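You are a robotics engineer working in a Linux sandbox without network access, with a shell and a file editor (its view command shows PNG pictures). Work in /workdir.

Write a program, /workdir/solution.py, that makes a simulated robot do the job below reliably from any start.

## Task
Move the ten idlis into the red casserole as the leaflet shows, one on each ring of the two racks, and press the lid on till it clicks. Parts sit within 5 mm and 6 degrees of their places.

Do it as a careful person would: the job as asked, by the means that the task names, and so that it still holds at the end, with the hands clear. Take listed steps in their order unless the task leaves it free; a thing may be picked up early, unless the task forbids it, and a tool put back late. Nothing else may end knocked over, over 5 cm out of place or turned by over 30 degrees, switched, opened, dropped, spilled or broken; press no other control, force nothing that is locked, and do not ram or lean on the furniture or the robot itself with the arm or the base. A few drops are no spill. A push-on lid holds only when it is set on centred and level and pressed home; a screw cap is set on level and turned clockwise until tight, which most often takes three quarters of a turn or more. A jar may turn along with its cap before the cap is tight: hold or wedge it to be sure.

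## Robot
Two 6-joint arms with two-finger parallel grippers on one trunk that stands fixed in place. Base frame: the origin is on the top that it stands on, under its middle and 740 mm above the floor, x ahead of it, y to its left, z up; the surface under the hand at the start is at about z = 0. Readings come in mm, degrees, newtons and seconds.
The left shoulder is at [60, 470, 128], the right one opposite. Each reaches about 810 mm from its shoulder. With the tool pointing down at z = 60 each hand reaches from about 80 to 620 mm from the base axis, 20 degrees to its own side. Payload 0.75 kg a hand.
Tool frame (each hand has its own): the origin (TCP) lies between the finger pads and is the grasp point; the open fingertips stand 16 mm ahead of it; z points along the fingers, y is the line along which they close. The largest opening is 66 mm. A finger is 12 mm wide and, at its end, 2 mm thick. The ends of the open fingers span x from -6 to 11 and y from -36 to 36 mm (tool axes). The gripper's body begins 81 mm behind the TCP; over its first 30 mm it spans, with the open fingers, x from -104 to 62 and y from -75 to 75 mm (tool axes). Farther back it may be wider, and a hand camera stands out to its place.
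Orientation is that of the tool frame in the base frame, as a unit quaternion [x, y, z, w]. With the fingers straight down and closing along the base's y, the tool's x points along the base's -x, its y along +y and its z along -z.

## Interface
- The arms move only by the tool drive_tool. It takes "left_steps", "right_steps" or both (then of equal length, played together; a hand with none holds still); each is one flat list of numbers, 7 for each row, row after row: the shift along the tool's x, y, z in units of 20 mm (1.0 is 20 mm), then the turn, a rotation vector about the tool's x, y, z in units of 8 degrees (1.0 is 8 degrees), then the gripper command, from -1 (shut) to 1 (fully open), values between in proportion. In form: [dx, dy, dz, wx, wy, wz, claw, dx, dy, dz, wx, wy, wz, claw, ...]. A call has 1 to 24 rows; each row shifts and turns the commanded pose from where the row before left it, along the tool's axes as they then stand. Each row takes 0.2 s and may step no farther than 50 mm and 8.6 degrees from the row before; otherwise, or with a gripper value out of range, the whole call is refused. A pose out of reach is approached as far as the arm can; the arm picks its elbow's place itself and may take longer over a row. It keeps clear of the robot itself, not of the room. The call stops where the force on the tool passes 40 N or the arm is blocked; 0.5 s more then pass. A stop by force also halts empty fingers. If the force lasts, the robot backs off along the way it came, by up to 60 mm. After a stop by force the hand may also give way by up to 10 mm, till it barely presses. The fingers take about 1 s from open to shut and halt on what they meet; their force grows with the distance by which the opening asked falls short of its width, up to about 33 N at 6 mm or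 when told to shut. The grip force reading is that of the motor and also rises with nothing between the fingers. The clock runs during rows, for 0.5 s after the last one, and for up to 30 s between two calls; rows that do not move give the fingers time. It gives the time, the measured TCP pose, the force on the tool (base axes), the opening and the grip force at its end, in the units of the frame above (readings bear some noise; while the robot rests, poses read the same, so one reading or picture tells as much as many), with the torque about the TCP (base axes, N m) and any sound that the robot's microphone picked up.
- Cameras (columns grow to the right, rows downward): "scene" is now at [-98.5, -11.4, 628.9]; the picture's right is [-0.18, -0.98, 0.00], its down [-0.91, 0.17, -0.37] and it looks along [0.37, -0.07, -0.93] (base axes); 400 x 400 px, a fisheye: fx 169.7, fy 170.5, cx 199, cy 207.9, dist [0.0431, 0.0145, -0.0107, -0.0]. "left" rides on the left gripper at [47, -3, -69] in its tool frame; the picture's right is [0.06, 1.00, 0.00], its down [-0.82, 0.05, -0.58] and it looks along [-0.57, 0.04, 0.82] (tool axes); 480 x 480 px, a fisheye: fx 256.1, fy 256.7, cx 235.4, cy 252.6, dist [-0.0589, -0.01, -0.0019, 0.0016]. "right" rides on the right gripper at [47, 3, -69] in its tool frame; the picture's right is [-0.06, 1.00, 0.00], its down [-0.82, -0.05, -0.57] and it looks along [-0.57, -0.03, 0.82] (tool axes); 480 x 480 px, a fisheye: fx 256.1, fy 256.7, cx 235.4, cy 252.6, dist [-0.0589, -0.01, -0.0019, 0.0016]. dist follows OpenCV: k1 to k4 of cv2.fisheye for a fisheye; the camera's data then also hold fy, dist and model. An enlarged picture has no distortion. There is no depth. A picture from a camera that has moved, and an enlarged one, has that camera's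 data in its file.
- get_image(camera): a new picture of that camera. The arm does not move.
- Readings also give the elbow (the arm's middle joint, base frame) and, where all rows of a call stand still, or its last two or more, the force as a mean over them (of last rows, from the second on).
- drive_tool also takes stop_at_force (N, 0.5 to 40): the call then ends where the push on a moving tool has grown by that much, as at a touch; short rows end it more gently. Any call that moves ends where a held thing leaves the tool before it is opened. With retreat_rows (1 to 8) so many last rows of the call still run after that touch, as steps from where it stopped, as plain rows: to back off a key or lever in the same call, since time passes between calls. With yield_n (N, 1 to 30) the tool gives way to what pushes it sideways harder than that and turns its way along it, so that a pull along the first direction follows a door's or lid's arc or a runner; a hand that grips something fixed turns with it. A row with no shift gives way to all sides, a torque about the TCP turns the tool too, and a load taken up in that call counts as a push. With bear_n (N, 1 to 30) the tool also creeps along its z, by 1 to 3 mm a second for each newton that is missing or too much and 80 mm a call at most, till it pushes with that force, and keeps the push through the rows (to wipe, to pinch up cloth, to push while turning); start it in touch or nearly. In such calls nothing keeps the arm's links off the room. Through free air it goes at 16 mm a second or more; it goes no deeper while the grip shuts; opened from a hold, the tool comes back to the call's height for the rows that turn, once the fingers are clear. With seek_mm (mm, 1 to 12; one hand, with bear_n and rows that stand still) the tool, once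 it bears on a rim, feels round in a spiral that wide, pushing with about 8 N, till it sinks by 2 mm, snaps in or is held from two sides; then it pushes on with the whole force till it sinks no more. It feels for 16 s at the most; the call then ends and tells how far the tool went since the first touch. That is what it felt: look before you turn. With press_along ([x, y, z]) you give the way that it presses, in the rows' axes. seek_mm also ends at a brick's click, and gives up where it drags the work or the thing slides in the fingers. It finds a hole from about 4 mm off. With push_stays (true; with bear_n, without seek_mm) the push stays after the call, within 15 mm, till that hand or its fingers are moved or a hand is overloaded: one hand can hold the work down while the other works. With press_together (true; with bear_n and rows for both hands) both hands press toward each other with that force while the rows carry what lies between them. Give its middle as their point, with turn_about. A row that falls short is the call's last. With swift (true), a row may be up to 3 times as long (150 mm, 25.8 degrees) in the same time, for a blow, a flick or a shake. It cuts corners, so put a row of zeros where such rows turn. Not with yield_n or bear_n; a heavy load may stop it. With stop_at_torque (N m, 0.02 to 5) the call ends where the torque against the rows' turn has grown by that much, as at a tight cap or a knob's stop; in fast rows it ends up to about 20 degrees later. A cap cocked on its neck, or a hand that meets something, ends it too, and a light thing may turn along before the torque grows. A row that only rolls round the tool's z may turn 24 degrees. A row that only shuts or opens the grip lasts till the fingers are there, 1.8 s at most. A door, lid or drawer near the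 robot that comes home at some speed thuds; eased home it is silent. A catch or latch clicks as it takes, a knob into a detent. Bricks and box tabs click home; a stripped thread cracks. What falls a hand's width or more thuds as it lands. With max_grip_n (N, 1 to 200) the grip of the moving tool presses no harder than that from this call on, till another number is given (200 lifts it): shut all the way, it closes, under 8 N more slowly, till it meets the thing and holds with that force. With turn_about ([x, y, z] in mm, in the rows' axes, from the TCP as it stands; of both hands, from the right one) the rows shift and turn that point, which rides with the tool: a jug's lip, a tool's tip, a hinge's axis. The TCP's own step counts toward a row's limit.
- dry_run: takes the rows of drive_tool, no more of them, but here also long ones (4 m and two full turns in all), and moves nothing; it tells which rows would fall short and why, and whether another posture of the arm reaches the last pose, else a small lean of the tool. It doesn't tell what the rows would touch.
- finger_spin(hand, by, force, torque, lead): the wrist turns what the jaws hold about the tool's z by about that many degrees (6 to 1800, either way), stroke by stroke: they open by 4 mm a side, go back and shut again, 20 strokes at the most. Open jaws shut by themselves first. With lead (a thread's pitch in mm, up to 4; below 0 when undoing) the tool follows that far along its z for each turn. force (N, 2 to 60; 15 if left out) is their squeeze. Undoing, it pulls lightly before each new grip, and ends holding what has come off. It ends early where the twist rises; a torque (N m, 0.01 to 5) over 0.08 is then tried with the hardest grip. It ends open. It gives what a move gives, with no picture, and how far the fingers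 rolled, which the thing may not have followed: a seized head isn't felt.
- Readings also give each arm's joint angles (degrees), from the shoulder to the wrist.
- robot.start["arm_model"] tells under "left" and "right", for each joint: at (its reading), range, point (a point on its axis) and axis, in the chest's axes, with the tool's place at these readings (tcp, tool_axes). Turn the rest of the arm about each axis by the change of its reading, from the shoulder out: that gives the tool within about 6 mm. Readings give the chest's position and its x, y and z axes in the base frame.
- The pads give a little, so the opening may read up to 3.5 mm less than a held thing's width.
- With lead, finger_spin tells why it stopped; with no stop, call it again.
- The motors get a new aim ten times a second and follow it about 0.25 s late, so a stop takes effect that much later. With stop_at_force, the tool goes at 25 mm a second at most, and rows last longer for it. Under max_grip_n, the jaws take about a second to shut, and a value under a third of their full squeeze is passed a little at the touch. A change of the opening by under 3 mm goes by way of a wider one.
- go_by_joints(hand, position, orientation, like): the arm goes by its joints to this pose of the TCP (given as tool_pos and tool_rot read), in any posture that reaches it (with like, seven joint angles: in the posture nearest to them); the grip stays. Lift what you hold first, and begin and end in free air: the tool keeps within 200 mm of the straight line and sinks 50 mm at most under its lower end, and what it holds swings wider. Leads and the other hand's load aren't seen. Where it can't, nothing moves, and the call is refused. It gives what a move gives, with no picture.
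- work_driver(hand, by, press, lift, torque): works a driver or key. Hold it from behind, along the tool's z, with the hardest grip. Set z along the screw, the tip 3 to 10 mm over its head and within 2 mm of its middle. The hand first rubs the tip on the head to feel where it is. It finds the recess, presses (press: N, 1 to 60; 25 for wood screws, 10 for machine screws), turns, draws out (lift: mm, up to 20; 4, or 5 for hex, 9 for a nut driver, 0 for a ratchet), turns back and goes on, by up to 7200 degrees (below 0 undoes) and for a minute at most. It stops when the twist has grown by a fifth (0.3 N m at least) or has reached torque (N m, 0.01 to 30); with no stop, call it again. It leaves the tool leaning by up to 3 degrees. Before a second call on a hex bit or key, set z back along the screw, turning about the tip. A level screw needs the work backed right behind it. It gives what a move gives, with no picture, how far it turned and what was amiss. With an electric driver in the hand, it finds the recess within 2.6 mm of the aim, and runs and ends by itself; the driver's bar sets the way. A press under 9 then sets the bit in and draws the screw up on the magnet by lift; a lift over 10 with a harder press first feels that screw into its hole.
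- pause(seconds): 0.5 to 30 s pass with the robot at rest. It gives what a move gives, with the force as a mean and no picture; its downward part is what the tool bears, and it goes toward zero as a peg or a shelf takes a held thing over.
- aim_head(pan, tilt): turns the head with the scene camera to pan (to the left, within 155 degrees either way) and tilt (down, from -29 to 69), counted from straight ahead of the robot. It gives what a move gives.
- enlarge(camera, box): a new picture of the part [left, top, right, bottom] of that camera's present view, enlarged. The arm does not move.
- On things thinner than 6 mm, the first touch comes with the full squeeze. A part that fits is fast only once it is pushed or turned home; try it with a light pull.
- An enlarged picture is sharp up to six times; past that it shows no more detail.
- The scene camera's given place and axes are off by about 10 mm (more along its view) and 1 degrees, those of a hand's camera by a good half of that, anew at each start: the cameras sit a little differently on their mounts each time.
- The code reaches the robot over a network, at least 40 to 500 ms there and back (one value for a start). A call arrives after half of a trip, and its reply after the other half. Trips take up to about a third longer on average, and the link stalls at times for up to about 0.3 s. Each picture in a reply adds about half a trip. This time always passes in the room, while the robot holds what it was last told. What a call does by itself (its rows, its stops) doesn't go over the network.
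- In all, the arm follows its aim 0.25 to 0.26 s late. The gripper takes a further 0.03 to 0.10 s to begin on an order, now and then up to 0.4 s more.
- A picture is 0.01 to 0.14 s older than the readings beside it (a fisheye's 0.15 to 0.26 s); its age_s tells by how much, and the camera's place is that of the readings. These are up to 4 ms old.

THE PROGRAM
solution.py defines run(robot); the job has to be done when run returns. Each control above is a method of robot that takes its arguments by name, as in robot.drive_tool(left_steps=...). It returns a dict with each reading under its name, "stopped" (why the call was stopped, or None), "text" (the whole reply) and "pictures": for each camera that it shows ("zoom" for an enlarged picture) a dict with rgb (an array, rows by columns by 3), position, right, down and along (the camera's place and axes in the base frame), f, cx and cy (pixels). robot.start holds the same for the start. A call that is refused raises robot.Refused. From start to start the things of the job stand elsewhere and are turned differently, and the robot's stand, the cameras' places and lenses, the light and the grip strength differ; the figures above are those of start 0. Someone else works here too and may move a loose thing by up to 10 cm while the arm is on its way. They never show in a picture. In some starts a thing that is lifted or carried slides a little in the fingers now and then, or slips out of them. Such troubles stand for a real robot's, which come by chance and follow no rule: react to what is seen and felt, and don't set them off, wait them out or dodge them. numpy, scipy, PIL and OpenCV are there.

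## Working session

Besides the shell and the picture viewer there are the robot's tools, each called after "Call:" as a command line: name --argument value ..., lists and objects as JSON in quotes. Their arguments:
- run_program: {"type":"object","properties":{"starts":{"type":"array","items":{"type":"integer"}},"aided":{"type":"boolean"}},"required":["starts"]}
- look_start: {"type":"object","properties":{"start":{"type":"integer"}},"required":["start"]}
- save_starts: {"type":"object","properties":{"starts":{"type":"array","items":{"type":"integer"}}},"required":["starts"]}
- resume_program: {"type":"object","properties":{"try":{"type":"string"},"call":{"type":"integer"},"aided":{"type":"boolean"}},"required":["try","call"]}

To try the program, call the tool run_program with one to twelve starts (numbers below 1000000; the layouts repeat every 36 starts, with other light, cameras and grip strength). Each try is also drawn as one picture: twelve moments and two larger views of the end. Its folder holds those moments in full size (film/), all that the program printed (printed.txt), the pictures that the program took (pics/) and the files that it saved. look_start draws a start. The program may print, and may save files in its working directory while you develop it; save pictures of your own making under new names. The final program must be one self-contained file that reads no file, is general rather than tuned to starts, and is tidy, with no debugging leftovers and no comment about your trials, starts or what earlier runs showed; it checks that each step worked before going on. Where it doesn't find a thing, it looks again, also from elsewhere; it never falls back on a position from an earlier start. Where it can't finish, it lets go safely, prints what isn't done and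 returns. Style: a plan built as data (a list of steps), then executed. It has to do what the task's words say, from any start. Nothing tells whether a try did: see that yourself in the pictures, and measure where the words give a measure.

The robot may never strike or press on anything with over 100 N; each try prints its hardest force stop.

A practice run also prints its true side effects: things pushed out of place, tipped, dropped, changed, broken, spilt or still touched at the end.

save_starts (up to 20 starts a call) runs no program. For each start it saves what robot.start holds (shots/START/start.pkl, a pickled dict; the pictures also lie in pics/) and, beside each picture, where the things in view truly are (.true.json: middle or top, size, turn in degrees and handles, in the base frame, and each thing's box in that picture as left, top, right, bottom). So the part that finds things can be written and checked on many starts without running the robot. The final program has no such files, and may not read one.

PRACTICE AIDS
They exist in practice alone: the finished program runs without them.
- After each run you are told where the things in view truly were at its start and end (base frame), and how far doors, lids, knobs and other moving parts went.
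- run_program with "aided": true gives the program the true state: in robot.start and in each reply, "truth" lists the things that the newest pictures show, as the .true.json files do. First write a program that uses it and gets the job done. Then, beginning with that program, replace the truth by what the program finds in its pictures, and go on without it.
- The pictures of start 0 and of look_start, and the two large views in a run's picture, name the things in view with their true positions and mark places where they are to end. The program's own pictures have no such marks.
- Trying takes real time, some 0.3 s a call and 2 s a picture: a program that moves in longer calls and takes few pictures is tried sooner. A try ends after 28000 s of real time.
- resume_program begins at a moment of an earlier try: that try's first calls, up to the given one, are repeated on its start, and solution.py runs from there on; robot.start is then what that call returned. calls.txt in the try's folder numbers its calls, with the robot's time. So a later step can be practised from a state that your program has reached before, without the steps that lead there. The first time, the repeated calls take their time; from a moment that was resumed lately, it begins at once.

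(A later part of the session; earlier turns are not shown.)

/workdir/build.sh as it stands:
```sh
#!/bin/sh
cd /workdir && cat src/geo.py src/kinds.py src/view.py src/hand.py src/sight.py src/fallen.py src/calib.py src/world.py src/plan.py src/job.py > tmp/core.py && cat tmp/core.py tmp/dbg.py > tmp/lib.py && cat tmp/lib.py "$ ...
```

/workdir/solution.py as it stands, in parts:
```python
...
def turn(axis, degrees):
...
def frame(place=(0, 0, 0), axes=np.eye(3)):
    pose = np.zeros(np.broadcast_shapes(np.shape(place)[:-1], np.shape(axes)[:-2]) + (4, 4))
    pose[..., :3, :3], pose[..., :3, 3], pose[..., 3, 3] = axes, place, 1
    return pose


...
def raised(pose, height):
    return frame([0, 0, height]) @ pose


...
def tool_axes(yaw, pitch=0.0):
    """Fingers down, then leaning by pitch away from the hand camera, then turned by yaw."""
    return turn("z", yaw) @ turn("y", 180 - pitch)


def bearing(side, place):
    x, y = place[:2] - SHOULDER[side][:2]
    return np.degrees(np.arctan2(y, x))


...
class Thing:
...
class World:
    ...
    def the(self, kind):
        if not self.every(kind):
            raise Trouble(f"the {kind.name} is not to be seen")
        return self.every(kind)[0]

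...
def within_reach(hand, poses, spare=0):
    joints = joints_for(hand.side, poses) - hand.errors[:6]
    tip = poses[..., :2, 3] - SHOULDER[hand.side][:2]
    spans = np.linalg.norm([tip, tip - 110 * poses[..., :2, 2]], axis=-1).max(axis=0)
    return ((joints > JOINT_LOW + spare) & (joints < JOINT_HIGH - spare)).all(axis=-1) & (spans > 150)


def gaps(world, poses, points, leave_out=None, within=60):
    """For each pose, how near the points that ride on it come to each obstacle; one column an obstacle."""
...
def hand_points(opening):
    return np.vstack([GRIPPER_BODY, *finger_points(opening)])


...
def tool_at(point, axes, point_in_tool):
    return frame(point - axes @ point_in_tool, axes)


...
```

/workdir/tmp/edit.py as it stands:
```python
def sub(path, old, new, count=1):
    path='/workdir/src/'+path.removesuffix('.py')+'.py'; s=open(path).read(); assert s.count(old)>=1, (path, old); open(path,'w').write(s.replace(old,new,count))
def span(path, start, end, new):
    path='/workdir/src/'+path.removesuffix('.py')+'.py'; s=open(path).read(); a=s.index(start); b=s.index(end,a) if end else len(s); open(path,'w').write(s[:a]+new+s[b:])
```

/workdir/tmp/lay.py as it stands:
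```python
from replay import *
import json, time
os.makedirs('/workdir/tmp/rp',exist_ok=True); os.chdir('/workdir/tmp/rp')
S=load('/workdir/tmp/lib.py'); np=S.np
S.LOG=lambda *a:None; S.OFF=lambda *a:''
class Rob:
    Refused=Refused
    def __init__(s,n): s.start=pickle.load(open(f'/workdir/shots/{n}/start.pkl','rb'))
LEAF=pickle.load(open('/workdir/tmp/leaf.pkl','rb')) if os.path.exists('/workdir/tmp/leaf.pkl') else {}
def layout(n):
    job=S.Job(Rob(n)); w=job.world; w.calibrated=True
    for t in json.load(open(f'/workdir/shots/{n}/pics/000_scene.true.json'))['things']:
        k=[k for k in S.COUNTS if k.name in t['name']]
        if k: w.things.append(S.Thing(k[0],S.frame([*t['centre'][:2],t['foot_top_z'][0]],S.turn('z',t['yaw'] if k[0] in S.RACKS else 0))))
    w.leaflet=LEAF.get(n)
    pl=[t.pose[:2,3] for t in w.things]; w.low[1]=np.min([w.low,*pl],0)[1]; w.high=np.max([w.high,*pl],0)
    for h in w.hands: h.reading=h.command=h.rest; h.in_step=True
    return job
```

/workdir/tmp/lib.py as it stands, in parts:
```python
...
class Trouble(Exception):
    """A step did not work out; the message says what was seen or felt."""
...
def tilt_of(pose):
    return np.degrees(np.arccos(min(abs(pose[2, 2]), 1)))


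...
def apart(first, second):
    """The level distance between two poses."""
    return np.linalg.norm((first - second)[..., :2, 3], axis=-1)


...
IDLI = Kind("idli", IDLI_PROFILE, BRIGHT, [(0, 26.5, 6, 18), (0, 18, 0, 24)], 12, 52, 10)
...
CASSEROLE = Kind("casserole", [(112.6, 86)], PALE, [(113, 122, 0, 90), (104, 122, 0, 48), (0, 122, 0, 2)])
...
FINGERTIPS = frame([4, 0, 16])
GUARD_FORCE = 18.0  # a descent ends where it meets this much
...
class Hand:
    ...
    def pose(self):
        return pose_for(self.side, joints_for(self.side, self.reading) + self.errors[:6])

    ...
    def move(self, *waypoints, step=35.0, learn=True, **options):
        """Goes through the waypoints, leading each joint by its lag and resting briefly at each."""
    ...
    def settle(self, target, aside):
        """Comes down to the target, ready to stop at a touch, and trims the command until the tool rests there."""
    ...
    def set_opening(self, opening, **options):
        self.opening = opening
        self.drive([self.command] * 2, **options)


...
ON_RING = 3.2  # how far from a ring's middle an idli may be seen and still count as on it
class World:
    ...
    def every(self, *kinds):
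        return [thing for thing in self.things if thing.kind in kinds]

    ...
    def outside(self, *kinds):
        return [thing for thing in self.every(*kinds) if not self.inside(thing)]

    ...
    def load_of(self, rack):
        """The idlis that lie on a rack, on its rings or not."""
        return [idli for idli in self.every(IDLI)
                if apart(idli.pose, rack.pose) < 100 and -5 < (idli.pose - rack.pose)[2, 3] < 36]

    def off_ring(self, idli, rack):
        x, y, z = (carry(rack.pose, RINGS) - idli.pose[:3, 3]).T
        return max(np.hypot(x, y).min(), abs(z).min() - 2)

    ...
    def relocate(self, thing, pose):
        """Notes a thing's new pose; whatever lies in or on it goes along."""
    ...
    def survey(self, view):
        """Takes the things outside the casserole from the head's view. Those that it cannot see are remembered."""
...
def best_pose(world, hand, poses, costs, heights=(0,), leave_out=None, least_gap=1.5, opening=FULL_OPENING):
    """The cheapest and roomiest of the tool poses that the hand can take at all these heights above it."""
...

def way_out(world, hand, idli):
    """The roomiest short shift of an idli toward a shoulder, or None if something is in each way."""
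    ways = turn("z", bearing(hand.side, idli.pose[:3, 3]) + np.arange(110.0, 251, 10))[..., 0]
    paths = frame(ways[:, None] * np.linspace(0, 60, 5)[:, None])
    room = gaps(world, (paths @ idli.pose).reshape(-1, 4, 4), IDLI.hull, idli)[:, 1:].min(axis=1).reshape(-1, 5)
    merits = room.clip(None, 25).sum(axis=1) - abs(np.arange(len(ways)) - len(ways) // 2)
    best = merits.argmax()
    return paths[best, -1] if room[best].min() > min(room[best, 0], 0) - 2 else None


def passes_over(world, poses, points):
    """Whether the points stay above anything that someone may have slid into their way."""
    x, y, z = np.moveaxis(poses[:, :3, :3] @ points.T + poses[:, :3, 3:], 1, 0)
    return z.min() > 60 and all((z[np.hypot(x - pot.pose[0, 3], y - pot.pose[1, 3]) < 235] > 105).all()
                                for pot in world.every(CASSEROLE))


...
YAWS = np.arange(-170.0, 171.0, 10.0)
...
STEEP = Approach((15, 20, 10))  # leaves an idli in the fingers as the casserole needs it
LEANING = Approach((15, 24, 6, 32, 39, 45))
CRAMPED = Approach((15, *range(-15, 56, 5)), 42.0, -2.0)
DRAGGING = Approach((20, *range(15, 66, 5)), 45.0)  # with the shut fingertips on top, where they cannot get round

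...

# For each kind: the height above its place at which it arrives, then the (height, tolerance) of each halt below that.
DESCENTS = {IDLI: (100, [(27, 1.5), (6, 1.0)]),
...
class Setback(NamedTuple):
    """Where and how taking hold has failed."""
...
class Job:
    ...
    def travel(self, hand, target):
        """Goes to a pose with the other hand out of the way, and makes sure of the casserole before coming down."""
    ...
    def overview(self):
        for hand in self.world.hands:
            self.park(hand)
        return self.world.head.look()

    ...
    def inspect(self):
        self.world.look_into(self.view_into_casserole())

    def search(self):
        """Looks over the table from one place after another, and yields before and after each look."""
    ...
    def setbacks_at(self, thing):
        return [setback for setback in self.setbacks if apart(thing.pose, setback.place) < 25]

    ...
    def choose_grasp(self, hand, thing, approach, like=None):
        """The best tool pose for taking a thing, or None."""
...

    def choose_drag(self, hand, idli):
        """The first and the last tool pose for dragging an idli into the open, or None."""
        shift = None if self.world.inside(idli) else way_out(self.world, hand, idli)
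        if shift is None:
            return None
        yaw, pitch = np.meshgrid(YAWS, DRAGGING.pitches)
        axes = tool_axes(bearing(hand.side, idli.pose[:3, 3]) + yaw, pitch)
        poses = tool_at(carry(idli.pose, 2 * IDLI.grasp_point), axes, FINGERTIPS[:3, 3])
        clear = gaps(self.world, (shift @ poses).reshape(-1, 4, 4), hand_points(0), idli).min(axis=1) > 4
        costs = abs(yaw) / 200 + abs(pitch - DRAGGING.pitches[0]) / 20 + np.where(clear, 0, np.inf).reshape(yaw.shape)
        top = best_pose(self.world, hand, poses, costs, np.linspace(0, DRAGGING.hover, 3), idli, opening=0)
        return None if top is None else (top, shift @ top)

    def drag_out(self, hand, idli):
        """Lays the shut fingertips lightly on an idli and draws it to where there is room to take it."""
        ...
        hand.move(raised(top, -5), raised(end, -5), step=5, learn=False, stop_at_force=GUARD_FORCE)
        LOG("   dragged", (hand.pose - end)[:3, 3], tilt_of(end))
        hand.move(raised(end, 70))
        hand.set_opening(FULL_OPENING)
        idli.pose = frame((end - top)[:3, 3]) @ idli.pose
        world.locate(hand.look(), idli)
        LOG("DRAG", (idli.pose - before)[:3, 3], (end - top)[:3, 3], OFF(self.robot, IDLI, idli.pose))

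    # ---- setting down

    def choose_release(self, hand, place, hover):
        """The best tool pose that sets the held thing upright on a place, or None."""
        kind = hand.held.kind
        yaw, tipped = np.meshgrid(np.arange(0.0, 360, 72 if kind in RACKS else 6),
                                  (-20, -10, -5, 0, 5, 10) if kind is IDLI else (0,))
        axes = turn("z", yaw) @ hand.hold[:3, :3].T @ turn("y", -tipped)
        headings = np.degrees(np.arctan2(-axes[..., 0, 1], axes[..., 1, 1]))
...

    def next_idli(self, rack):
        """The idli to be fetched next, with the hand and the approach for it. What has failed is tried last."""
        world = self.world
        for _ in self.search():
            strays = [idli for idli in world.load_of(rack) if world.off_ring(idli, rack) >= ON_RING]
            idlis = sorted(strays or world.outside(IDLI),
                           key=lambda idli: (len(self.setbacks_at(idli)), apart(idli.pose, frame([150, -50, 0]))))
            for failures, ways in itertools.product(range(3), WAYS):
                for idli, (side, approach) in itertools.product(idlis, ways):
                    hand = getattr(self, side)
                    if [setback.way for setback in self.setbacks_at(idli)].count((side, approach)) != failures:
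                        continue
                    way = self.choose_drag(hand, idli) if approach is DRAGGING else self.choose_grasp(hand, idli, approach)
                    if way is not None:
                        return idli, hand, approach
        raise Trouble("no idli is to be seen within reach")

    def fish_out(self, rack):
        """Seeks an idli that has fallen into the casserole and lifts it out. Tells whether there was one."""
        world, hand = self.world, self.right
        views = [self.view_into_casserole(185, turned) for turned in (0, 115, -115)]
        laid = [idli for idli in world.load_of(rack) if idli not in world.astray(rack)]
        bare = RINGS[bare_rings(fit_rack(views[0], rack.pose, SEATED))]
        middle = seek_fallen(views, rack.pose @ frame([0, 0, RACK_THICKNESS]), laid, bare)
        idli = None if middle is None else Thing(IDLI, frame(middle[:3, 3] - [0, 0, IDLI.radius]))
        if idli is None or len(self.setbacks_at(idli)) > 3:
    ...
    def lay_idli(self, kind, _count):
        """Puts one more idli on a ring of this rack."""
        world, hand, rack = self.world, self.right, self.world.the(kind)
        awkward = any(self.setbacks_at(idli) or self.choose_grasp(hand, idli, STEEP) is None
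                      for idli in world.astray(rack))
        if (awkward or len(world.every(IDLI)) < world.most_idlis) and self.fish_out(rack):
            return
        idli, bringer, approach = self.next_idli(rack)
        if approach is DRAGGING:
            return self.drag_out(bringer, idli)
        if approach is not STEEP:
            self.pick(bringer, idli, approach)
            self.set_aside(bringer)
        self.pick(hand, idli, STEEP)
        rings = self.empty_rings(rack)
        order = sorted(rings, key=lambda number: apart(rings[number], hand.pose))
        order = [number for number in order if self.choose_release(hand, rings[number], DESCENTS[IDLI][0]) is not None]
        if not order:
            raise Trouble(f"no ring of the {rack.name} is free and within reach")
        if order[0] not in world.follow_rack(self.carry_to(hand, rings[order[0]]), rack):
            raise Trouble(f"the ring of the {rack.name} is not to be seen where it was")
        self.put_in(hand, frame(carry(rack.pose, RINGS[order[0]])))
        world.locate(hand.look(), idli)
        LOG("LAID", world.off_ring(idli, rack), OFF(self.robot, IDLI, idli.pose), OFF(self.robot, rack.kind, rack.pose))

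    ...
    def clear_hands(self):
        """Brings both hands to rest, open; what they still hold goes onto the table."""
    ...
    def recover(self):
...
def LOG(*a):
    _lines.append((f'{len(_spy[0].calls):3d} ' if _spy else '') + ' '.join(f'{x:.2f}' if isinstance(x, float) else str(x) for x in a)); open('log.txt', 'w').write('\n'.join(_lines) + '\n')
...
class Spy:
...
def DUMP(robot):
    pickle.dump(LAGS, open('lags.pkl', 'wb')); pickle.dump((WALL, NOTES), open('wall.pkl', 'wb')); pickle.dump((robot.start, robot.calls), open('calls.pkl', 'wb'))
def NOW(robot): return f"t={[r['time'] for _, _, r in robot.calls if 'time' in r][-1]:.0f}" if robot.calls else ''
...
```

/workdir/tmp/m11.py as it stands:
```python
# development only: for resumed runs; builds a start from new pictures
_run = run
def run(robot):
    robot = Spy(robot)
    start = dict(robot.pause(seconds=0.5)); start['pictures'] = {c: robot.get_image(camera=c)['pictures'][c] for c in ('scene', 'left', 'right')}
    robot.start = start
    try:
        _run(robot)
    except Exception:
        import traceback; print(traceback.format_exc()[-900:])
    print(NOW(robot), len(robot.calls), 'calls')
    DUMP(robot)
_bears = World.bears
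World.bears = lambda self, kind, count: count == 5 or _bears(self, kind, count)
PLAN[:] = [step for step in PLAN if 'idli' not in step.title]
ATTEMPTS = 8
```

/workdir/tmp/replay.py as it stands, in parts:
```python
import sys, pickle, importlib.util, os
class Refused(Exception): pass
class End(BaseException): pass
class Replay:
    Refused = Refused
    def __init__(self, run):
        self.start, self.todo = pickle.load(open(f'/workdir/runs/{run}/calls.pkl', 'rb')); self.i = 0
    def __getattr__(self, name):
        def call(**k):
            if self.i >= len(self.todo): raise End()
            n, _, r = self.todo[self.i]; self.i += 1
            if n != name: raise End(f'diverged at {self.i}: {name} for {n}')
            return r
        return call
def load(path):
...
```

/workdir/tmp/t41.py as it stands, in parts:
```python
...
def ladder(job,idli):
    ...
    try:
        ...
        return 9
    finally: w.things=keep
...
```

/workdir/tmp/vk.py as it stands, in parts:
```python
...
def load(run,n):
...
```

Call:
run_program --starts '[119,49,50,63]' --aided true

```text
start 119: the program ran to its end; ended at 222 s after 135 calls; force stops 0; side effects: none; picture: runs/035_start119/film.png
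truly, at the start (base frame, mm): red casserole middle [350.0, -150.0, 45.0], turned -90.0 degrees; small rack middle [238.0, -397.0, 16.0], turned -91.0 degrees; small idli middle [154.0, -122.0, 12.0], turned 88.0 degrees; small idli middle [241.0, 271.0, 12.0], turned -85.0 degrees; small idli middle [137.0, 174.0, 12.0], turned -53.0 degrees; small idli middle [476.0, 81.0, 12.0], turned -159.0 degrees; small idli middle [525.0, -234.0, 12.0], turned 62.0 degrees; large rack middle [633.0, -516.0, 16.0], turned -4.0 degrees; small idli middle [343.0, 289.0, 12.0], turned -161.0 degrees; small idli middle [618.0, 381.0, 12.0], turned 152.0 degrees; small idli middle [402.0, 400.0, 12.0], turned -112.0 degrees; small idli middle [642.0, 203.0, 12.0], turned -103.0 degrees; small idli middle [527.0, -27.0, 12.0], turned 88.0 degrees; red lid middle [312.0, -665.0, 27.0], turned -96.0 degrees; muslin-lined steamer plate middle [315.0, 105.0, 17.0], turned -90.0 degrees; muslin-lined steamer plate middle [505.0, 235.0, 17.0], turned -90.0 degrees
truly, at the end (base frame, mm): red casserole middle [394.0, -105.0, 45.0], turned -90.0 degrees; small rack middle [238.0, -397.0, 16.0], turned -91.0 degrees; small idli middle [154.0, -122.0, 12.0], turned 88.0 degrees; small idli middle [241.0, 271.0, 12.0], turned -85.0 degrees; small idli middle [137.0, 174.0, 12.0], turned -53.0 degrees; small idli middle [476.0, 81.0, 12.0], turned -159.0 degrees; small idli middle [525.0, -234.0, 12.0], turned 62.0 degrees; large rack middle [633.0, -516.0, 16.0], turned -4.0 degrees; small idli middle [343.0, 289.0, 12.0], turned -161.0 degrees; small idli middle [618.0, 381.0, 12.0], turned 152.0 degrees; small idli middle [402.0, 400.0, 12.0], turned -112.0 degrees; small idli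 middle [644.0, 203.0, 12.0], turned -103.0 degrees; small idli middle [530.0, -29.0, 12.0], turned 81.0 degrees; red lid middle [312.0, -665.0, 27.0], turned -96.0 degrees; muslin-lined steamer plate middle [505.0, 235.0, 17.0], turned -90.0 degrees; muslin-lined steamer plate middle [315.0, 105.0, 17.0], turned -90.0 degrees
trouble the casserole has been moved
trouble the idli is not where it was
trouble the idli is not where it was
trouble the idli is not where it was
t=222 135 calls
 53 search 0 8
 58 search 1 8
 63 search 2 8
 69 search 3 8
 71 search 4 8
 73 search 5 9
 75 search 6 9
 77 search 7 9
 79 search 8 9
 81 search 9 9
 85 search 10 10
 85 GO [532.  -22.    0.4]
 92    dragged [-0.1 -0.3 -8.8] 40.00
101 GO [644.9 208.1   0. ]
106    dragged [-0.1  0.1 -7.6] 25.00
115 GO [ 158.3 -121.     0. ]
124    dragged [-1.2 -1.3 -3.2] 20.00

start 49: the program ran to its end; ended at 178 s after 85 calls; force stops 0; side effects: none; picture: runs/035_start49/film.png
truly, at the start (base frame, mm): red casserole middle [350.0, -50.0, 45.0], turned -90.0 degrees; small rack middle [172.0, -291.0, 16.0], turned 2.0 degrees; small idli middle [376.0, 205.0, 17.0], turned -90.0 degrees; small idli middle [454.0, 166.0, 12.0], turned -103.0 degrees; small idli middle [182.0, 367.0, 12.0], turned 163.0 degrees; small idli middle [97.0, 298.0, 12.0], turned 17.0 degrees; small idli middle [135.0, 61.0, 12.0], turned -99.0 degrees; large rack middle [634.0, -413.0, 16.0], turned 84.0 degrees; small idli middle [493.0, 526.0, 12.0], turned -11.0 degrees; small idli middle [607.0, 223.0, 12.0], turned -3.0 degrees; small idli middle [456.0, 370.0, 17.0], turned 19.0 degrees; small idli middle [456.0, 299.0, 17.0], turned 86.0 degrees; small idli middle [712.0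, 244.0, 12.0], turned -10.0 degrees; red lid middle [323.0, -578.0, 27.0], turned -89.0 degrees; muslin-lined steamer plate middle [315.0, 205.0, 17.0], turned -90.0 degrees; leaflet middle [616.0, -61.0, 133.0], turned -94.0 degrees
truly, at the end (base frame, mm): red casserole middle [350.0, -50.0, 45.0], turned -90.0 degrees; small rack middle [172.0, -291.0, 16.0], turned 2.0 degrees; small idli middle [376.0, 205.0, 17.0], turned -90.0 degrees; small idli middle [454.0, 166.0, 12.0], turned -103.0 degrees; small idli middle [182.0, 367.0, 12.0], turned 163.0 degrees; small idli middle [97.0, 298.0, 12.0], turned 17.0 degrees; small idli middle [135.0, 61.0, 12.0], turned -99.0 degrees; large rack middle [634.0, -413.0, 16.0], turned 84.0 degrees; small idli middle [494.0, 526.0, 12.0], turned -11.0 degrees; small idli middle [610.0, 221.0, 12.0], turned 0.0 degrees; small idli middle [456.0, 370.0, 17.0], turned 19.0 degrees; small idli middle [456.0, 299.0, 17.0], turned 86.0 degrees; small idli middle [715.0, 243.0, 12.0], turned -12.0 degrees; red lid middle [323.0, -578.0, 27.0], turned -89.0 degrees; muslin-lined steamer plate middle [505.0, 335.0, 17.0], turned -90.0 degrees; muslin-lined steamer plate middle [315.0, 205.0, 17.0], turned -90.0 degrees
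trouble the idli is not where it was
trouble the idli is not where it was
trouble the idli is not where it was
t=178 85 calls
 39 search 0 10
 39 GO [713.4 252.    0. ]
 47    dragged [ -0.9  -0.1 -10.1] 35.00
 56 GO [608.8 230.    0. ]
 61    dragged [ 0.2  2.8 -8.6] 25.00
 70 GO [491.7 532.    0. ]
 75    dragged [-0.8  1.4 -5.3] 20.00

start 50: the program ran to its end; ended at 152 s after 86 calls; force stops 0; side effects: none; picture: runs/035_start50/film.png
truly, at the start (base frame, mm): red casserole middle [350.0, -150.0, 45.0], turned -90.0 degrees; small rack middle [292.0, -399.0, 16.0], turned -88.0 degrees; small idli middle [100.0, 120.0, 12.0], turned 172.0 degrees; small idli middle [156.0, 21.0, 12.0], turned -19.0 degrees; small idli middle [244.0, 274.0, 12.0], turned 1.0 degrees; small idli middle [424.0, 27.0, 12.0], turned -161.0 degrees; small idli middle [170.0, -214.0, 12.0], turned 153.0 degrees; large rack middle [647.0, -577.0, 16.0], turned 98.0 degrees; small idli middle [660.0, 113.0, 12.0], turned 88.0 degrees; small idli middle [296.0, 374.0, 12.0], turned 73.0 degrees; small idli middle [518.0, 65.0, 12.0], turned 39.0 degrees; small idli middle [686.0, 284.0, 12.0], turned -30.0 degrees; small idli middle [567.0, 372.0, 12.0], turned 122.0 degrees; red lid middle [286.0, -693.0, 27.0], turned -143.0 degrees; muslin-lined steamer plate middle [315.0, 105.0, 17.0], turned -90.0 degrees; muslin-lined steamer plate middle [505.0, 235.0, 17.0], turned -90.0 degrees
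truly, at the end (base frame, mm): red casserole middle [350.0, -150.0, 45.0], turned -90.0 degrees; small rack middle [292.0, -399.0, 16.0], turned -88.0 degrees; small idli middle [100.0, 120.0, 12.0], turned 172.0 degrees; small idli middle [156.0, 21.0, 12.0], turned -19.0 degrees; small idli middle [244.0, 274.0, 12.0], turned 1.0 degrees; small idli middle [424.0, 27.0, 12.0], turned -161.0 degrees; small idli middle [170.0, -216.0, 12.0], turned 150.0 degrees; large rack middle [647.0, -577.0, 16.0], turned 98.0 degrees; small idli middle [661.0, 113.0, 12.0], turned 90.0 degrees; small idli middle [296.0, 374.0, 12.0], turned 73.0 degrees; small idli middle [518.0, 65.0, 12.0], turned 39.0 degrees; small idli middle [687.0, 284.0, 12.0], turned -29.0 degrees; small idli middle [567.0, 372.0, 12.0], turned 122.0 degrees; red lid middle [286.0, -693.0, 27.0], turned -143.0 degrees; muslin-lined steamer plate middle [505.0, 235.0, 17.0], turned -90.0 degrees; leaflet middle [603.0, -212.0, 133.0], turned -92.0 degrees
trouble the idli is not where it was
trouble the idli is not where it was
trouble the idli is not where it was
t=152 86 calls
 38 search 0 10
 38 GO [661.5 108.9   0. ]
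 44    dragged [ 0.9  2.1 -9.1] 40.00
 53 GO [ 169.1 -214.4    0. ]
 61    dragged [ 4.1  1.9 -8.2] 40.00
 71 GO [688.5 279.4   0. ]
 76    dragged [ 0.4  2.1 -7.4] 30.00

start 63: the program ran to its end; ended at 178 s after 102 calls; force stops 0; side effects: none; picture: runs/035_start63/film.png
truly, at the start (base frame, mm): red casserole middle [350.0, -150.0, 45.0], turned -90.0 degrees; small rack middle [330.0, -400.0, 16.0], turned -91.0 degrees; small idli middle [494.0, 39.0, 12.0], turned -154.0 degrees; small idli middle [334.0, 162.0, 17.0], turned -23.0 degrees; small idli middle [111.0, 146.0, 12.0], turned 132.0 degrees; small idli middle [165.0, -137.0, 12.0], turned 66.0 degrees; small idli middle [521.0, -98.0, 12.0], turned -91.0 degrees; large rack middle [602.0, -543.0, 16.0], turned -58.0 degrees; small idli middle [652.0, 294.0, 12.0], turned -1.0 degrees; small idli middle [293.0, 404.0, 12.0], turned -36.0 degrees; small idli middle [707.0, 161.0, 12.0], turned -126.0 degrees; small idli middle [201.0, 258.0, 12.0], turned 37.0 degrees; small idli middle [589.0, 377.0, 12.0], turned -93.0 degrees; red lid middle [248.0, -672.0, 27.0], turned -81.0 degrees; muslin-lined steamer plate middle [315.0, 105.0, 17.0], turned -90.0 degrees; leaflet middle [672.0, -141.0, 133.0], turned -89.0 degrees
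truly, at the end (base frame, mm): red casserole middle [350.0, -150.0, 45.0], turned -90.0 degrees; small rack middle [330.0, -400.0, 16.0], turned -91.0 degrees; small idli middle [494.0, 39.0, 12.0], turned -154.0 degrees; small idli middle [334.0, 162.0, 17.0], turned -23.0 degrees; small idli middle [111.0, 146.0, 12.0], turned 132.0 degrees; small idli middle [165.0, -137.0, 12.0], turned 66.0 degrees; small idli middle [522.0, -100.0, 12.0], turned -89.0 degrees; large rack middle [602.0, -543.0, 16.0], turned -58.0 degrees; small idli middle [652.0, 294.0, 12.0], turned -1.0 degrees; small idli middle [293.0, 404.0, 12.0], turned -36.0 degrees; small idli middle [707.0, 160.0, 12.0], turned -127.0 degrees; small idli middle [201.0, 258.0, 12.0], turned 37.0 degrees; small idli middle [589.0, 377.0, 12.0], turned -93.0 degrees; red lid middle [248.0, -672.0, 27.0], turned -81.0 degrees; muslin-lined steamer plate middle [505.0, 235.0, 17.0], turned -90.0 degrees; muslin-lined steamer plate middle [315.0, 105.0, 17.0], turned -90.0 degrees
trouble the idli is not where it was
trouble the idli is not where it was
trouble the idli is not where it was
t=178 102 calls
 38 search 0 9
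 43 search 1 9
 48 search 2 9
 54 search 3 9
 56 search 4 10
 56 GO [521.4 -98.1   0.7]
 64    dragged [ -1.2  -0.7 -10. ] 50.00
 73 GO [706.1 160.4   0. ]
 78    dragged [ 0.6 -0.1 -8.7] 45.00
 87 GO [650.4 293.6   0. ]
 92    dragged [-0.2 -1.1 -7.1] 20.00
```

```bash
cd /workdir && cp old/final_a.py solution.py && cd tmp && cat > t43.py <<'EOF'
from lay import *
cases=[(11,np.array([396,-109]),np.array([527,-27,0]))]+pickle.load(open('/workdir/tmp/cases.pkl','rb'))
def beyond(pitch,opening,z):
    f=np.sqrt(1-(opening/2/26.8)**2); a,b=26.8*f,12.2*f; al=np.radians(90-pitch-15)
    return (np.hypot(a*np.sin(al),b*np.cos(al))-(z-12)*np.cos(al))/np.sin(al)+3
for n,pot,p in cases:
    job=layout(n); w=job.world; w.the(S.CASSEROLE).pose=S.frame([*pot,0])
    idli=S.Thing(S.IDLI,S.frame(p)); w.things=[t for t in w.things if t.kind is not S.IDLI]+[idli]
    h=job.left
    for opening in (0,20,30,40):
        yaw,pitch=np.meshgrid(np.arange(-70.,71,5),np.arange(10.,61,5)); b=S.bearing('left',p); z=12
        fw=S.turn('z',b+yaw)[...,0]; axes=S.tool_axes(b+yaw,pitch)
        poses=S.tool_at(p+fw*beyond(pitch,opening,z)[...,None]+[0,0,z],axes,np.array([9,0,16.])).reshape(-1,4,4)
        st=np.array([S.raised(poses,x) for x in (0,22,45)])
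        ok=S.within_reach(h,st,S.JOINT_SPARE).all(0)
        g=S.gaps(w,st.reshape(-1,4,4),S.hand_points(opening),idli).min(1).reshape(3,-1).min(0); g[~ok]=-99
        i=g.argmax(); print(n,pot,p[:2],opening,'gap',round(float(g[i]),1),'yaw',yaw.ravel()[i],'pitch',pitch.ravel()[i],'beyond',round(beyond(pitch.ravel()[i],opening,z)))
EOF
python t43.py
```

```text
11 [ 396 -109] [527 -27] 0 gap 0.7 yaw -5.0 pitch 45.0 beyond 37
11 [ 396 -109] [527 -27] 20 gap -2.9 yaw -30.0 pitch 50.0 beyond 38
11 [ 396 -109] [527 -27] 30 gap -3.6 yaw -35.0 pitch 50.0 beyond 34
11 [ 396 -109] [527 -27] 40 gap -4.8 yaw 20.0 pitch 50.0 beyond 28
1 [ 399. -145.] [722.   87.2] 0 gap -99.0 yaw -70.0 pitch 10.0 beyond 30
1 [ 399. -145.] [722.   87.2] 20 gap -99.0 yaw -70.0 pitch 10.0 beyond 28
1 [ 399. -145.] [722.   87.2] 30 gap -99.0 yaw -70.0 pitch 10.0 beyond 26
1 [ 399. -145.] [722.   87.2] 40 gap -99.0 yaw -70.0 pitch 10.0 beyond 21
11 [ 401.7 -119.5] [527. -27.] 0 gap 0.6 yaw 0.0 pitch 45.0 beyond 37
11 [ 401.7 -119.5] [527. -27.] 20 gap -3.3 yaw -20.0 pitch 50.0 beyond 38
11 [ 401.7 -119.5] [527. -27.] 30 gap -3.6 yaw -35.0 pitch 50.0 beyond 34
11 [ 401.7 -119.5] [527. -27.] 40 gap -4.5 yaw -25.0 pitch 50.0 beyond 28
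11 [ 384.6 -111.6] [527. -27.] 0 gap 3.9 yaw 5.0 pitch 45.0 beyond 37
11 [ 384.6 -111.6] [527. -27.] 20 gap -0.4 yaw -25.0 pitch 50.0 beyond 38
11 [ 384.6 -111.6] [527. -27.] 30 gap -0.9 yaw -5.0 pitch 40.0 beyond 29
11 [ 384.6 -111.6] [527. -27.] 40 gap -3.2 yaw -30.0 pitch 45.0 beyond 26
13 [350. -50.] [734.7 172.7] 0 gap -99.0 yaw -70.0 pitch 10.0 beyond 30
13 [350. -50.] [734.7 172.7] 20 gap -99.0 yaw -70.0 pitch 10.0 beyond 28
13 [350. -50.] [734.7 172.7] 30 gap -99.0 yaw -70.0 pitch 10.0 beyond 26
13 [350. -50.] [734.7 172.7] 40 gap -99.0 yaw -70.0 pitch 10.0 beyond 21
14 [ 350. -150.] [713.7  90.1] 0 gap -99.0 yaw -70.0 pitch 10.0 beyond 30
14 [ 350. -150.] [713.7  90.1] 20 gap -99.0 yaw -70.0 pitch 10.0 beyond 28
14 [ 350. -150.] [713.7  90.1] 30 gap -99.0 yaw -70.0 pitch 10.0 beyond 26
14 [ 350. -150.] [713.7  90.1] 40 gap -99.0 yaw -70.0 pitch 10.0 beyond 21
27 [ 393.6 -183.6] [521. -98.] 0 gap -99.0 yaw -70.0 pitch 10.0 beyond 30
27 [ 393.6 -183.6] [521. -98.] 20 gap -99.0 yaw -70.0 pitch 10.0 beyond 28
27 [ 393.6 -183.6] [521. -98.] 30 gap -99.0 yaw -70.0 pitch 10.0 beyond 26
27 [ 393.6 -183.6] [521. -98.] 40 gap -7.4 yaw 0.0 pitch 60.0 beyond 38
35 [ 357. -100.] [736.6 188.9] 0 gap -99.0 yaw -70.0 pitch 10.0 beyond 30
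35 [ 357. -100.] [736.6 188.9] 20 gap -99.0 yaw -70.0 pitch 10.0 beyond 28
35 [ 357. -100.] [736.6 188.9] 30 gap -99.0 yaw -70.0 pitch 10.0 beyond 26
35 [ 357. -100.] [736.6 188.9] 40 gap -99.0 yaw -70.0 pitch 10.0 beyond 21
```

```bash
cd /workdir/tmp && cat > e43.py <<'EOF'
from edit import *
span('plan', 'def way_out(', 'def passes_over(', '''def way_from(world, pot, idli, length):
    """The direction in which the casserole has most room to slide away from an idli."""
    x, y, _ = (pot.pose - idli.pose)[:3, 3]
    swings = np.arange(-50.0, 51, 10)
    axes = turn("z", np.degrees(np.arctan2(y, x)) + swings)
    front = pot.kind.radius * turn("z", np.arange(-70, 71, 10))[..., 0] + [0, 0, 8]
    room = gaps(world, frame(pot.pose[:3, 3] + length * axes[..., 0], axes), front, pot)[:, 1:].min(axis=1)
    return axes[(room.clip(None, 25) - abs(swings) / 4).argmax(), :, 0]


''')
span('job', 'DRAGGING = Approach', '# For each kind: the height', '''
# The hands and approaches for fetching an idli: first the handy ones, then the cramped ones.
WAYS = [[("right", STEEP), ("left", LEANING), ("right", LEANING)], [("left", CRAMPED), ("right", CRAMPED)]]

''')
span('job', '    def choose_drag(', '    # ---- setting down', '''    def make_room(self, idli):
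        """Draws the casserole a little away from an idli that it hems in, with the shut fingertips inside its wall."""
        world, hand, pot = self.world, self.right, self.world.the(CASSEROLE)
        self.setbacks.append(Setback(idli.pose, hand.pose))
        way = way_from(world, pot, idli, 40)
        tips = pot.pose[:3, 3] + 98 * way + [0, 0, 76]
        yaw, pitch = np.meshgrid(YAWS, (0, 7, 14, 21))
        axes = tool_axes(bearing(hand.side, tips) + yaw, pitch)
        costs = abs(yaw) / 200 + pitch / 20 + 2 * (1 - abs(axes[..., 1] @ way))
        hook = best_pose(world, hand, tool_at(tips, axes, FINGERTIPS[:3, 3]), costs, (0, 25, 50), opening=0)
        if hook is None:
            raise Trouble("the casserole's wall is out of reach")
        hand.set_opening(0)
        self.travel(hand, raised(hook, 50))
        hand.settle(hook, 2.0)
        hand.move(frame(46 * way) @ hook, step=5, learn=False, stop_at_force=GUARD_FORCE)
        LOG("   slid", way, (hand.pose - hook)[:3, 3], tilt_of(hook))
        world.relocate(pot, frame(way * max((hand.pose - hook)[:3, 3] @ way - 7, 0)) @ pot.pose)
        eased = frame(-8 * way) @ hand.pose
        hand.move(eased, raised(eased, 50), step=12)
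        self.recover()

''')
span('job', '    def next_idli(', '    def fish_out(', '''    def next_idli(self, rack):
        """The idli to be fetched next, with the hand and the approach for it. What has failed is tried last."""
        world = self.world
        for _ in self.search():
            strays = [idli for idli in world.load_of(rack) if world.off_ring(idli, rack) >= ON_RING]
            idlis = sorted(strays or world.outside(IDLI),
                           key=lambda idli: (len(self.setbacks_at(idli)), apart(idli.pose, frame([150, -50, 0]))))
            for failures, ways in itertools.product(range(3), WAYS):
                for idli, (side, approach) in itertools.product(idlis, ways):
                    hand, failed = getattr(self, side), [setback.way for setback in self.setbacks_at(idli)]
                    if failed.count((side, approach)) == failures and self.choose_grasp(hand, idli, approach) is not None:
                        return idli, hand, approach
            for idli in idlis:
                if not strays and apart(idli.pose, rack.pose) < 190 and len(self.setbacks_at(idli)) < 8:
                    return idli, None, None
        raise Trouble("no idli is to be seen within reach")

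''')
sub('job', '''        if approach is DRAGGING:
            return self.drag_out(bringer, idli)
''', '''        if bringer is None:
            return self.make_room(idli)
''')
EOF
python e43.py && cd .. && cat > tmp/m12.py <<'EOF'
# development only: practises making room
def run(robot):
    robot = Spy(robot); job = Job(robot); w = job.world
    def attempt(f, *a):
        try: f(*a); return True
        except (Trouble, robot.Refused) as e:
            print('trouble', e); LOG('TROUBLE', e)
            job.clear_hands()
            if w.calibrated: w.survey(job.overview())
    try:
        for _ in range(3):
            if attempt(job.prepare): break
        job.inspect()
        for i, _ in enumerate(job.search()):
            LOG('search', i, len(w.every(IDLI)))
            if len(w.every(IDLI)) >= 10 or i > 16: break
        t = min([t for t in w.every(IDLI) if t.pose[0, 3] > 450], key=lambda t: apart(t.pose, w.the(CASSEROLE).pose)); p = t.pose
        LOG('GO', t.pose[:3, 3], w.the(CASSEROLE).pose[:3, 3]); attempt(job.make_room, t)
        t = min(w.every(IDLI), key=lambda t: apart(t.pose, p))
        LOG('GO', t.pose[:3, 3], w.the(CASSEROLE).pose[:3, 3])
        for side, a in WAYS[0][1:] + WAYS[1]:
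            if job.choose_grasp(getattr(job, side), t, a) is not None:
                LOG('GO', side, a); attempt(job.pick, getattr(job, side), t, a); break
        job.clear_hands()
    except Exception:
        import traceback; print(traceback.format_exc()[-900:])
    print(NOW(robot), len(robot.calls), 'calls')
    print('\n'.join(l for l in _lines if any(k in l for k in ('GO', 'slid', 'grasp', 'ODD'))))
    DUMP(robot)
EOF
./build.sh tmp/m12.py; cd tmp; cat > t44.py <<'EOF'
from lay import *
from t41 import ladder
cases=[(11,np.array([396,-109]),np.array([527,-27,0]))]+pickle.load(open('/workdir/tmp/cases.pkl','rb'))
for n,pot,p in cases:
    if p[0]>600: continue
    job=layout(n); w=job.world; P=w.the(S.CASSEROLE); P.pose=S.frame([*pot,0])
    idli=min(w.every(S.IDLI),key=lambda t:S.apart(t.pose,S.frame(p))); way=S.way_from(w,P,idli,40); r=[]
    for d in (10,20,30,40):
        P.pose=S.frame([*pot,0]+d*way); r.append(ladder(job,idli))
    print(n,pot,way*10,r)
EOF
python t44.py
```

```text
11 [ 396 -109] [-8.5 -5.3  0. ] [9, 1, 1, 1]
11 [ 401.7 -119.5] [-8.  -5.9  0. ] [3, 1, 1, 1]
11 [ 384.6 -111.6] [-8.6 -5.1  0. ] [1, 1, 1, 1]
27 [ 393.6 -183.6] [-9.6  2.8  0. ] [4, 4, 4, 3]
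```

Call:
run_program --starts '[119,63]' --aided true

```text
start 119: the program ran to its end; ended at 155 s after 98 calls; force stops 0; side effects: none; picture: runs/036_start119/film.png
truly, at the start (base frame, mm): red casserole middle [350.0, -150.0, 45.0], turned -90.0 degrees; small rack middle [238.0, -397.0, 16.0], turned -91.0 degrees; small idli middle [154.0, -122.0, 12.0], turned 88.0 degrees; small idli middle [241.0, 271.0, 12.0], turned -85.0 degrees; small idli middle [137.0, 174.0, 12.0], turned -53.0 degrees; small idli middle [476.0, 81.0, 12.0], turned -159.0 degrees; small idli middle [525.0, -234.0, 12.0], turned 62.0 degrees; large rack middle [633.0, -516.0, 16.0], turned -4.0 degrees; small idli middle [343.0, 289.0, 12.0], turned -161.0 degrees; small idli middle [618.0, 381.0, 12.0], turned 152.0 degrees; small idli middle [402.0, 400.0, 12.0], turned -112.0 degrees; small idli middle [642.0, 203.0, 12.0], turned -103.0 degrees; small idli middle [527.0, -27.0, 12.0], turned 88.0 degrees; red lid middle [312.0, -665.0, 27.0], turned -96.0 degrees; muslin-lined steamer plate middle [315.0, 105.0, 17.0], turned -90.0 degrees; muslin-lined steamer plate middle [505.0, 235.0, 17.0], turned -90.0 degrees
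truly, at the end (base frame, mm): red casserole middle [333.0, -139.0, 45.0], turned -91.0 degrees; small rack middle [238.0, -397.0, 16.0], turned -91.0 degrees; small idli middle [154.0, -122.0, 12.0], turned 88.0 degrees; small idli middle [241.0, 271.0, 12.0], turned -85.0 degrees; small idli middle [137.0, 174.0, 12.0], turned -53.0 degrees; small idli middle [476.0, 81.0, 12.0], turned -159.0 degrees; small idli middle [440.0, -453.0, 12.0], turned 109.0 degrees; large rack middle [633.0, -516.0, 16.0], turned -4.0 degrees; small idli middle [343.0, 289.0, 12.0], turned -161.0 degrees; small idli middle [618.0, 381.0, 12.0], turned 152.0 degrees; small idli middle [402.0, 400.0, 12.0], turned -112.0 degrees; small idli middle [642.0, 203.0, 12.0], turned -103.0 degrees; small idli middle [527.0, -27.0, 12.0], turned 88.0 degrees; red lid middle [312.0, -665.0, 27.0], turned -96.0 degrees; muslin-lined steamer plate middle [505.0, 235.0, 17.0], turned -90.0 degrees; muslin-lined steamer plate middle [315.0, 105.0, 17.0], turned -90.0 degrees
t=155 98 calls
 58 GO [ 531.4 -231.9    0.1] [ 355.4 -149.9    0. ]
 63    slid [-0.8  0.6  0. ] [-23.7  21.4   1.5] 0.00
 73 GO [ 531.9 -231.8    0. ] [ 337.4 -137.9   -0.2]
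 73 GO right Approach(pitches=(15, 24, 6, 32, 39, 45), hover=60.0, least_gap=1.5)
 83 grasp idli right 50.80 15.11

start 63: the program ran to its end; ended at 162 s after 96 calls; force stops 0; side effects: none; picture: runs/036_start63/film.png
truly, at the start (base frame, mm): red casserole middle [350.0, -150.0, 45.0], turned -90.0 degrees; small rack middle [330.0, -400.0, 16.0], turned -91.0 degrees; small idli middle [494.0, 39.0, 12.0], turned -154.0 degrees; small idli middle [334.0, 162.0, 17.0], turned -23.0 degrees; small idli middle [111.0, 146.0, 12.0], turned 132.0 degrees; small idli middle [165.0, -137.0, 12.0], turned 66.0 degrees; small idli middle [521.0, -98.0, 12.0], turned -91.0 degrees; large rack middle [602.0, -543.0, 16.0], turned -58.0 degrees; small idli middle [652.0, 294.0, 12.0], turned -1.0 degrees; small idli middle [293.0, 404.0, 12.0], turned -36.0 degrees; small idli middle [707.0, 161.0, 12.0], turned -126.0 degrees; small idli middle [201.0, 258.0, 12.0], turned 37.0 degrees; small idli middle [589.0, 377.0, 12.0], turned -93.0 degrees; red lid middle [248.0, -672.0, 27.0], turned -81.0 degrees; muslin-lined steamer plate middle [315.0, 105.0, 17.0], turned -90.0 degrees; leaflet middle [672.0, -141.0, 133.0], turned -89.0 degrees
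truly, at the end (base frame, mm): red casserole middle [325.0, -166.0, 45.0], turned -88.0 degrees; small rack middle [330.0, -400.0, 16.0], turned -91.0 degrees; small idli middle [494.0, 39.0, 12.0], turned -154.0 degrees; small idli middle [334.0, 162.0, 17.0], turned -23.0 degrees; small idli middle [111.0, 146.0, 12.0], turned 132.0 degrees; small idli middle [165.0, -137.0, 12.0], turned 66.0 degrees; small idli middle [129.0, -12.0, 12.0], turned 43.0 degrees; large rack middle [602.0, -543.0, 16.0], turned -58.0 degrees; small idli middle [652.0, 294.0, 12.0], turned -1.0 degrees; small idli middle [293.0, 404.0, 12.0], turned -36.0 degrees; small idli middle [707.0, 161.0, 12.0], turned -126.0 degrees; small idli middle [201.0, 258.0, 12.0], turned 37.0 degrees; small idli middle [589.0, 377.0, 12.0], turned -93.0 degrees; red lid middle [248.0, -672.0, 27.0], turned -81.0 degrees; muslin-lined steamer plate middle [505.0, 235.0, 17.0], turned -90.0 degrees; muslin-lined steamer plate middle [315.0, 105.0, 17.0], turned -90.0 degrees
t=162 96 calls
 56 GO [521.5 -97.4   0.6] [ 349.8 -150.     0. ]
 61    slid [-0.8 -0.6  0. ] [-30.  -25.9   4.7] 0.00
 71 GO [520.8 -96.7   0. ] [ 324.9 -164.9   -0. ]
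 71 GO right Approach(pitches=(15, 24, 6, 32, 39, 45), hover=60.0, least_gap=1.5)
 80 grasp idli right 51.50 14.87
```

```bash
cd /workdir && python - <<'EOF'
import sys; sys.path.insert(0,'tmp')
from edit import *
sub('job','frame(46 * way) @ hook','frame(54 * way) @ hook')
sub('job','''                    if failed.count((side, approach)) == failures and self.choose_grasp(hand, idli, approach) is not None:
                        return idli, hand, approach
            for idli in idlis:
                if not strays and apart(idli.pose, rack.pose) < 190 and len(self.setbacks_at(idli)) < 8:
                    return idli, None, None
''','''                    due = failed.count((side, approach)) == failures
                    if due and self.choose_grasp(hand, idli, approach) is not None:
                        return idli, hand, approach
            for idli in world.outside(IDLI):
                if not strays and apart(idli.pose, rack.pose) < 190 and len(self.setbacks_at(idli)) < 8:
                    return idli, None, None
''')
sub('job','"""The idli to be fetched next, with the hand and the approach for it. What has failed is tried last."""',
 '"""The idli to be fetched next, with the hand and the approach for it (none if the casserole hems it in)."""')
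EOF
head -12 tmp/m11.py > tmp/m13.py; cat tmp/m13.py | tail -3; ./build.sh tmp/m13.py; grep -n pause runs/034_start119/calls.txt | head -2;  grep -n pause runs/034_start113/calls.txt | head -2
```

```text
        import traceback; print(traceback.format_exc()[-900:])
    print(NOW(robot), len(robot.calls), 'calls')
    DUMP(robot)
13:13 17.2 s pause
552:552 945.8 s pause
190:190 325.9 s pause
446:446 782.7 s pause
```

Call:
resume_program --try "034_start119" --call 13 --aided true

```text
start 119: the program ran to its end; ended at 964 s after 573 calls; force stops 0; side effects: none; picture: runs/037_start119/film.png
truly, at the start (base frame, mm): red casserole middle [350.0, -150.0, 45.0], turned -90.0 degrees; small rack middle [238.0, -397.0, 16.0], turned -91.0 degrees; small idli middle [154.0, -122.0, 12.0], turned 88.0 degrees; small idli middle [241.0, 271.0, 12.0], turned -85.0 degrees; small idli middle [137.0, 174.0, 12.0], turned -53.0 degrees; small idli middle [476.0, 81.0, 12.0], turned -159.0 degrees; small idli middle [525.0, -234.0, 12.0], turned 62.0 degrees; large rack middle [633.0, -516.0, 16.0], turned -4.0 degrees; small idli middle [343.0, 289.0, 12.0], turned -161.0 degrees; small idli middle [618.0, 381.0, 12.0], turned 152.0 degrees; small idli middle [402.0, 400.0, 12.0], turned -112.0 degrees; small idli middle [642.0, 203.0, 12.0], turned -103.0 degrees; small idli middle [527.0, -27.0, 12.0], turned 88.0 degrees; red lid middle [312.0, -665.0, 27.0], turned -96.0 degrees; muslin-lined steamer plate middle [315.0, 105.0, 17.0], turned -90.0 degrees; muslin-lined steamer plate middle [505.0, 235.0, 17.0], turned -90.0 degrees
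truly, at the end (base frame, mm): red casserole middle [395.0, -110.0, 45.0], turned -91.0 degrees; large rack middle [395.0, -109.0, 62.0], turned 54.0 degrees; small idli middle [342.0, -70.0, 63.0], turned 146.0 degrees; small idli middle [345.0, -144.0, 63.0], turned 79.0 degrees; small idli middle [459.0, -110.0, 63.0], turned -5.0 degrees; red lid middle [395.0, -110.0, 109.0], turned -12.0 degrees; muslin-lined steamer plate middle [505.0, 235.0, 17.0], turned -90.0 degrees; muslin-lined steamer plate middle [315.0, 105.0, 17.0], turned -90.0 degrees
t=964 573 calls
```

```bash
cd /workdir; grep -n "STEP lay idli [45] of 5 on the large" -A45 runs/037_start119/log.txt | grep -v "settle\|follow" | tail -50 | cut -c1-170; python tmp/ev.py 037
```

```text
354:419 STEP lay idli 4 of 5 on the large rack t=722
355-424 survey {'small rack': 1, 'idli': 8, 'large rack': 1, 'casserole': 1, 'lid': 1, 'steamer plate': 2} 0 0
356-429 survey {'small rack': 1, 'idli': 8, 'large rack': 1, 'casserole': 1, 'lid': 1, 'steamer plate': 2} 0 0
357-435 survey {'small rack': 1, 'idli': 8, 'large rack': 1, 'casserole': 1, 'lid': 1, 'steamer plate': 2} 0 0
358-437    saw idli 0.76 1.00 [ 530.8 -229.7    0.5] off [5.8 4.4 0.1]
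359-439    saw idli 1.00 1.00 [ 530.6 -230.9    1.1] off [5.8 3.1 0.3]
360-441    glance 1.00 0.58
361-442    saw idli 1.00 0.99 [ 530.2 -230.9    0. ] off [5.2 3.1 0. ]
365-446    final right 20.58 [-0.6  0.4 -0.1]
366-447 grasp idli right 51.60 10.19
368-449 hold 51.60 [ 4.8 -0.1  7.2] off [ 4.4  3.6 -0.1] 
369-452    glance 0.93 0.53
371-453 hold 51.60 [ 4.9 -0.1  7.2] off [3.2 1.9 0.6] 
372-453    ring 62 [3, 4] [-1.1  0.3  0.3 -0.2 -0.3 -0. ] off [ 3.1  2.4 -0.8]
377-458    final right 71.85 [ 0.6 -0.3 -0.3]
378-459    opened [ 0.2 -0.5 -0.2]
379-461    ring 36 [4] [ 0.3 -0.  -0.1  0.1 -0.   0.2] off [ 3.4  2.3 -0.9]
380-461    found [0.8 1.9]
381-461 tier large rack [4] 2 [1.9 2.1 2.9 0.8]
382-461 LAID 0.78 off [ 4.1  2.3 -0.4] off [ 3.4  2.3 -0.9]
383:461 STEP lay idli 5 of 5 on the large rack t=787
384-466 survey {'small rack': 1, 'idli': 9, 'large rack': 1, 'casserole': 1, 'lid': 1, 'steamer plate': 2} 0 0
385-471 survey {'small rack': 1, 'idli': 9, 'large rack': 1, 'casserole': 1, 'lid': 1, 'steamer plate': 2} 0 0
386-477 survey {'small rack': 1, 'idli': 9, 'large rack': 1, 'casserole': 1, 'lid': 1, 'steamer plate': 2} 0 0
387-492    glance 1.00 0.48
388-493    saw idli 1.00 1.00 [532.2 -21.3   2.2] off [5.3 4.3 0.6]
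389-495    glance 1.00 0.45
390-497    saw idli 1.00 1.00 [531.8 -20.5   1.5] off [4.9 4.6 0.4]
400-507    final left 25.23 [ 0.8  1.8 -0.9]
401-508 grasp idli left 51.10 54.64
403-510 hold 51.10 [9.5 0.5 1.9] off [5.1 9.6 1.6] 
404-512    glance 1.00 0.43
406-515    final left 23.30 [ 0.5  0.6 -2.3]
407-516    opened [-1.6  0.5 -1. ]
408-521    glance 0.58 0.34
409-523    saw idli 1.00 1.00 [126.9 -10.9  -2.5] off [ 3.3 -1.5 -0.6]
413-527    final right 20.15 [-1.3  0.4  0.2]
414-528 grasp idli right 51.60 15.19
416-530 hold 51.60 [ 5.6 -0.   7.8] off [ 2.2 -1.5 -0.6] 
417-532    glance 1.00 0.55
419-533 hold 51.60 [5.4 0.  8.1] off [2.8 2.  1.7] 
420-533    ring 38 [4] [-2.  -1.3  0.2 -0.5  0.4 -0.1] off [ 3.5  2.2 -0.7]
423-536    final right 73.47 [ 0.4 -2.   0.2]
424-537    opened [ 0.9  0.2 -0.3]
425-539    ring 9 [] [-0.5 -0.1 -0.8  0.4  0.  -0.5] off [ 3.   2.1 -1.5]
426-539    found [1.8 1.8 1.  1.8]
427-539 tier large rack [] 4 [1.9 2.1 2.9 0.8 1.8]
428-539 LAID 1.79 off [ 4.2  2.8 -0.1] off [ 3.5  2.2 -0.7]
037_start119 [0.4 0.6 0.9 1.7 2.5] 0.0 [0.5 1.4 1.5 2.2 2.8] 1.0 lid [ 0.  0. 64.] snap troubles 0
```

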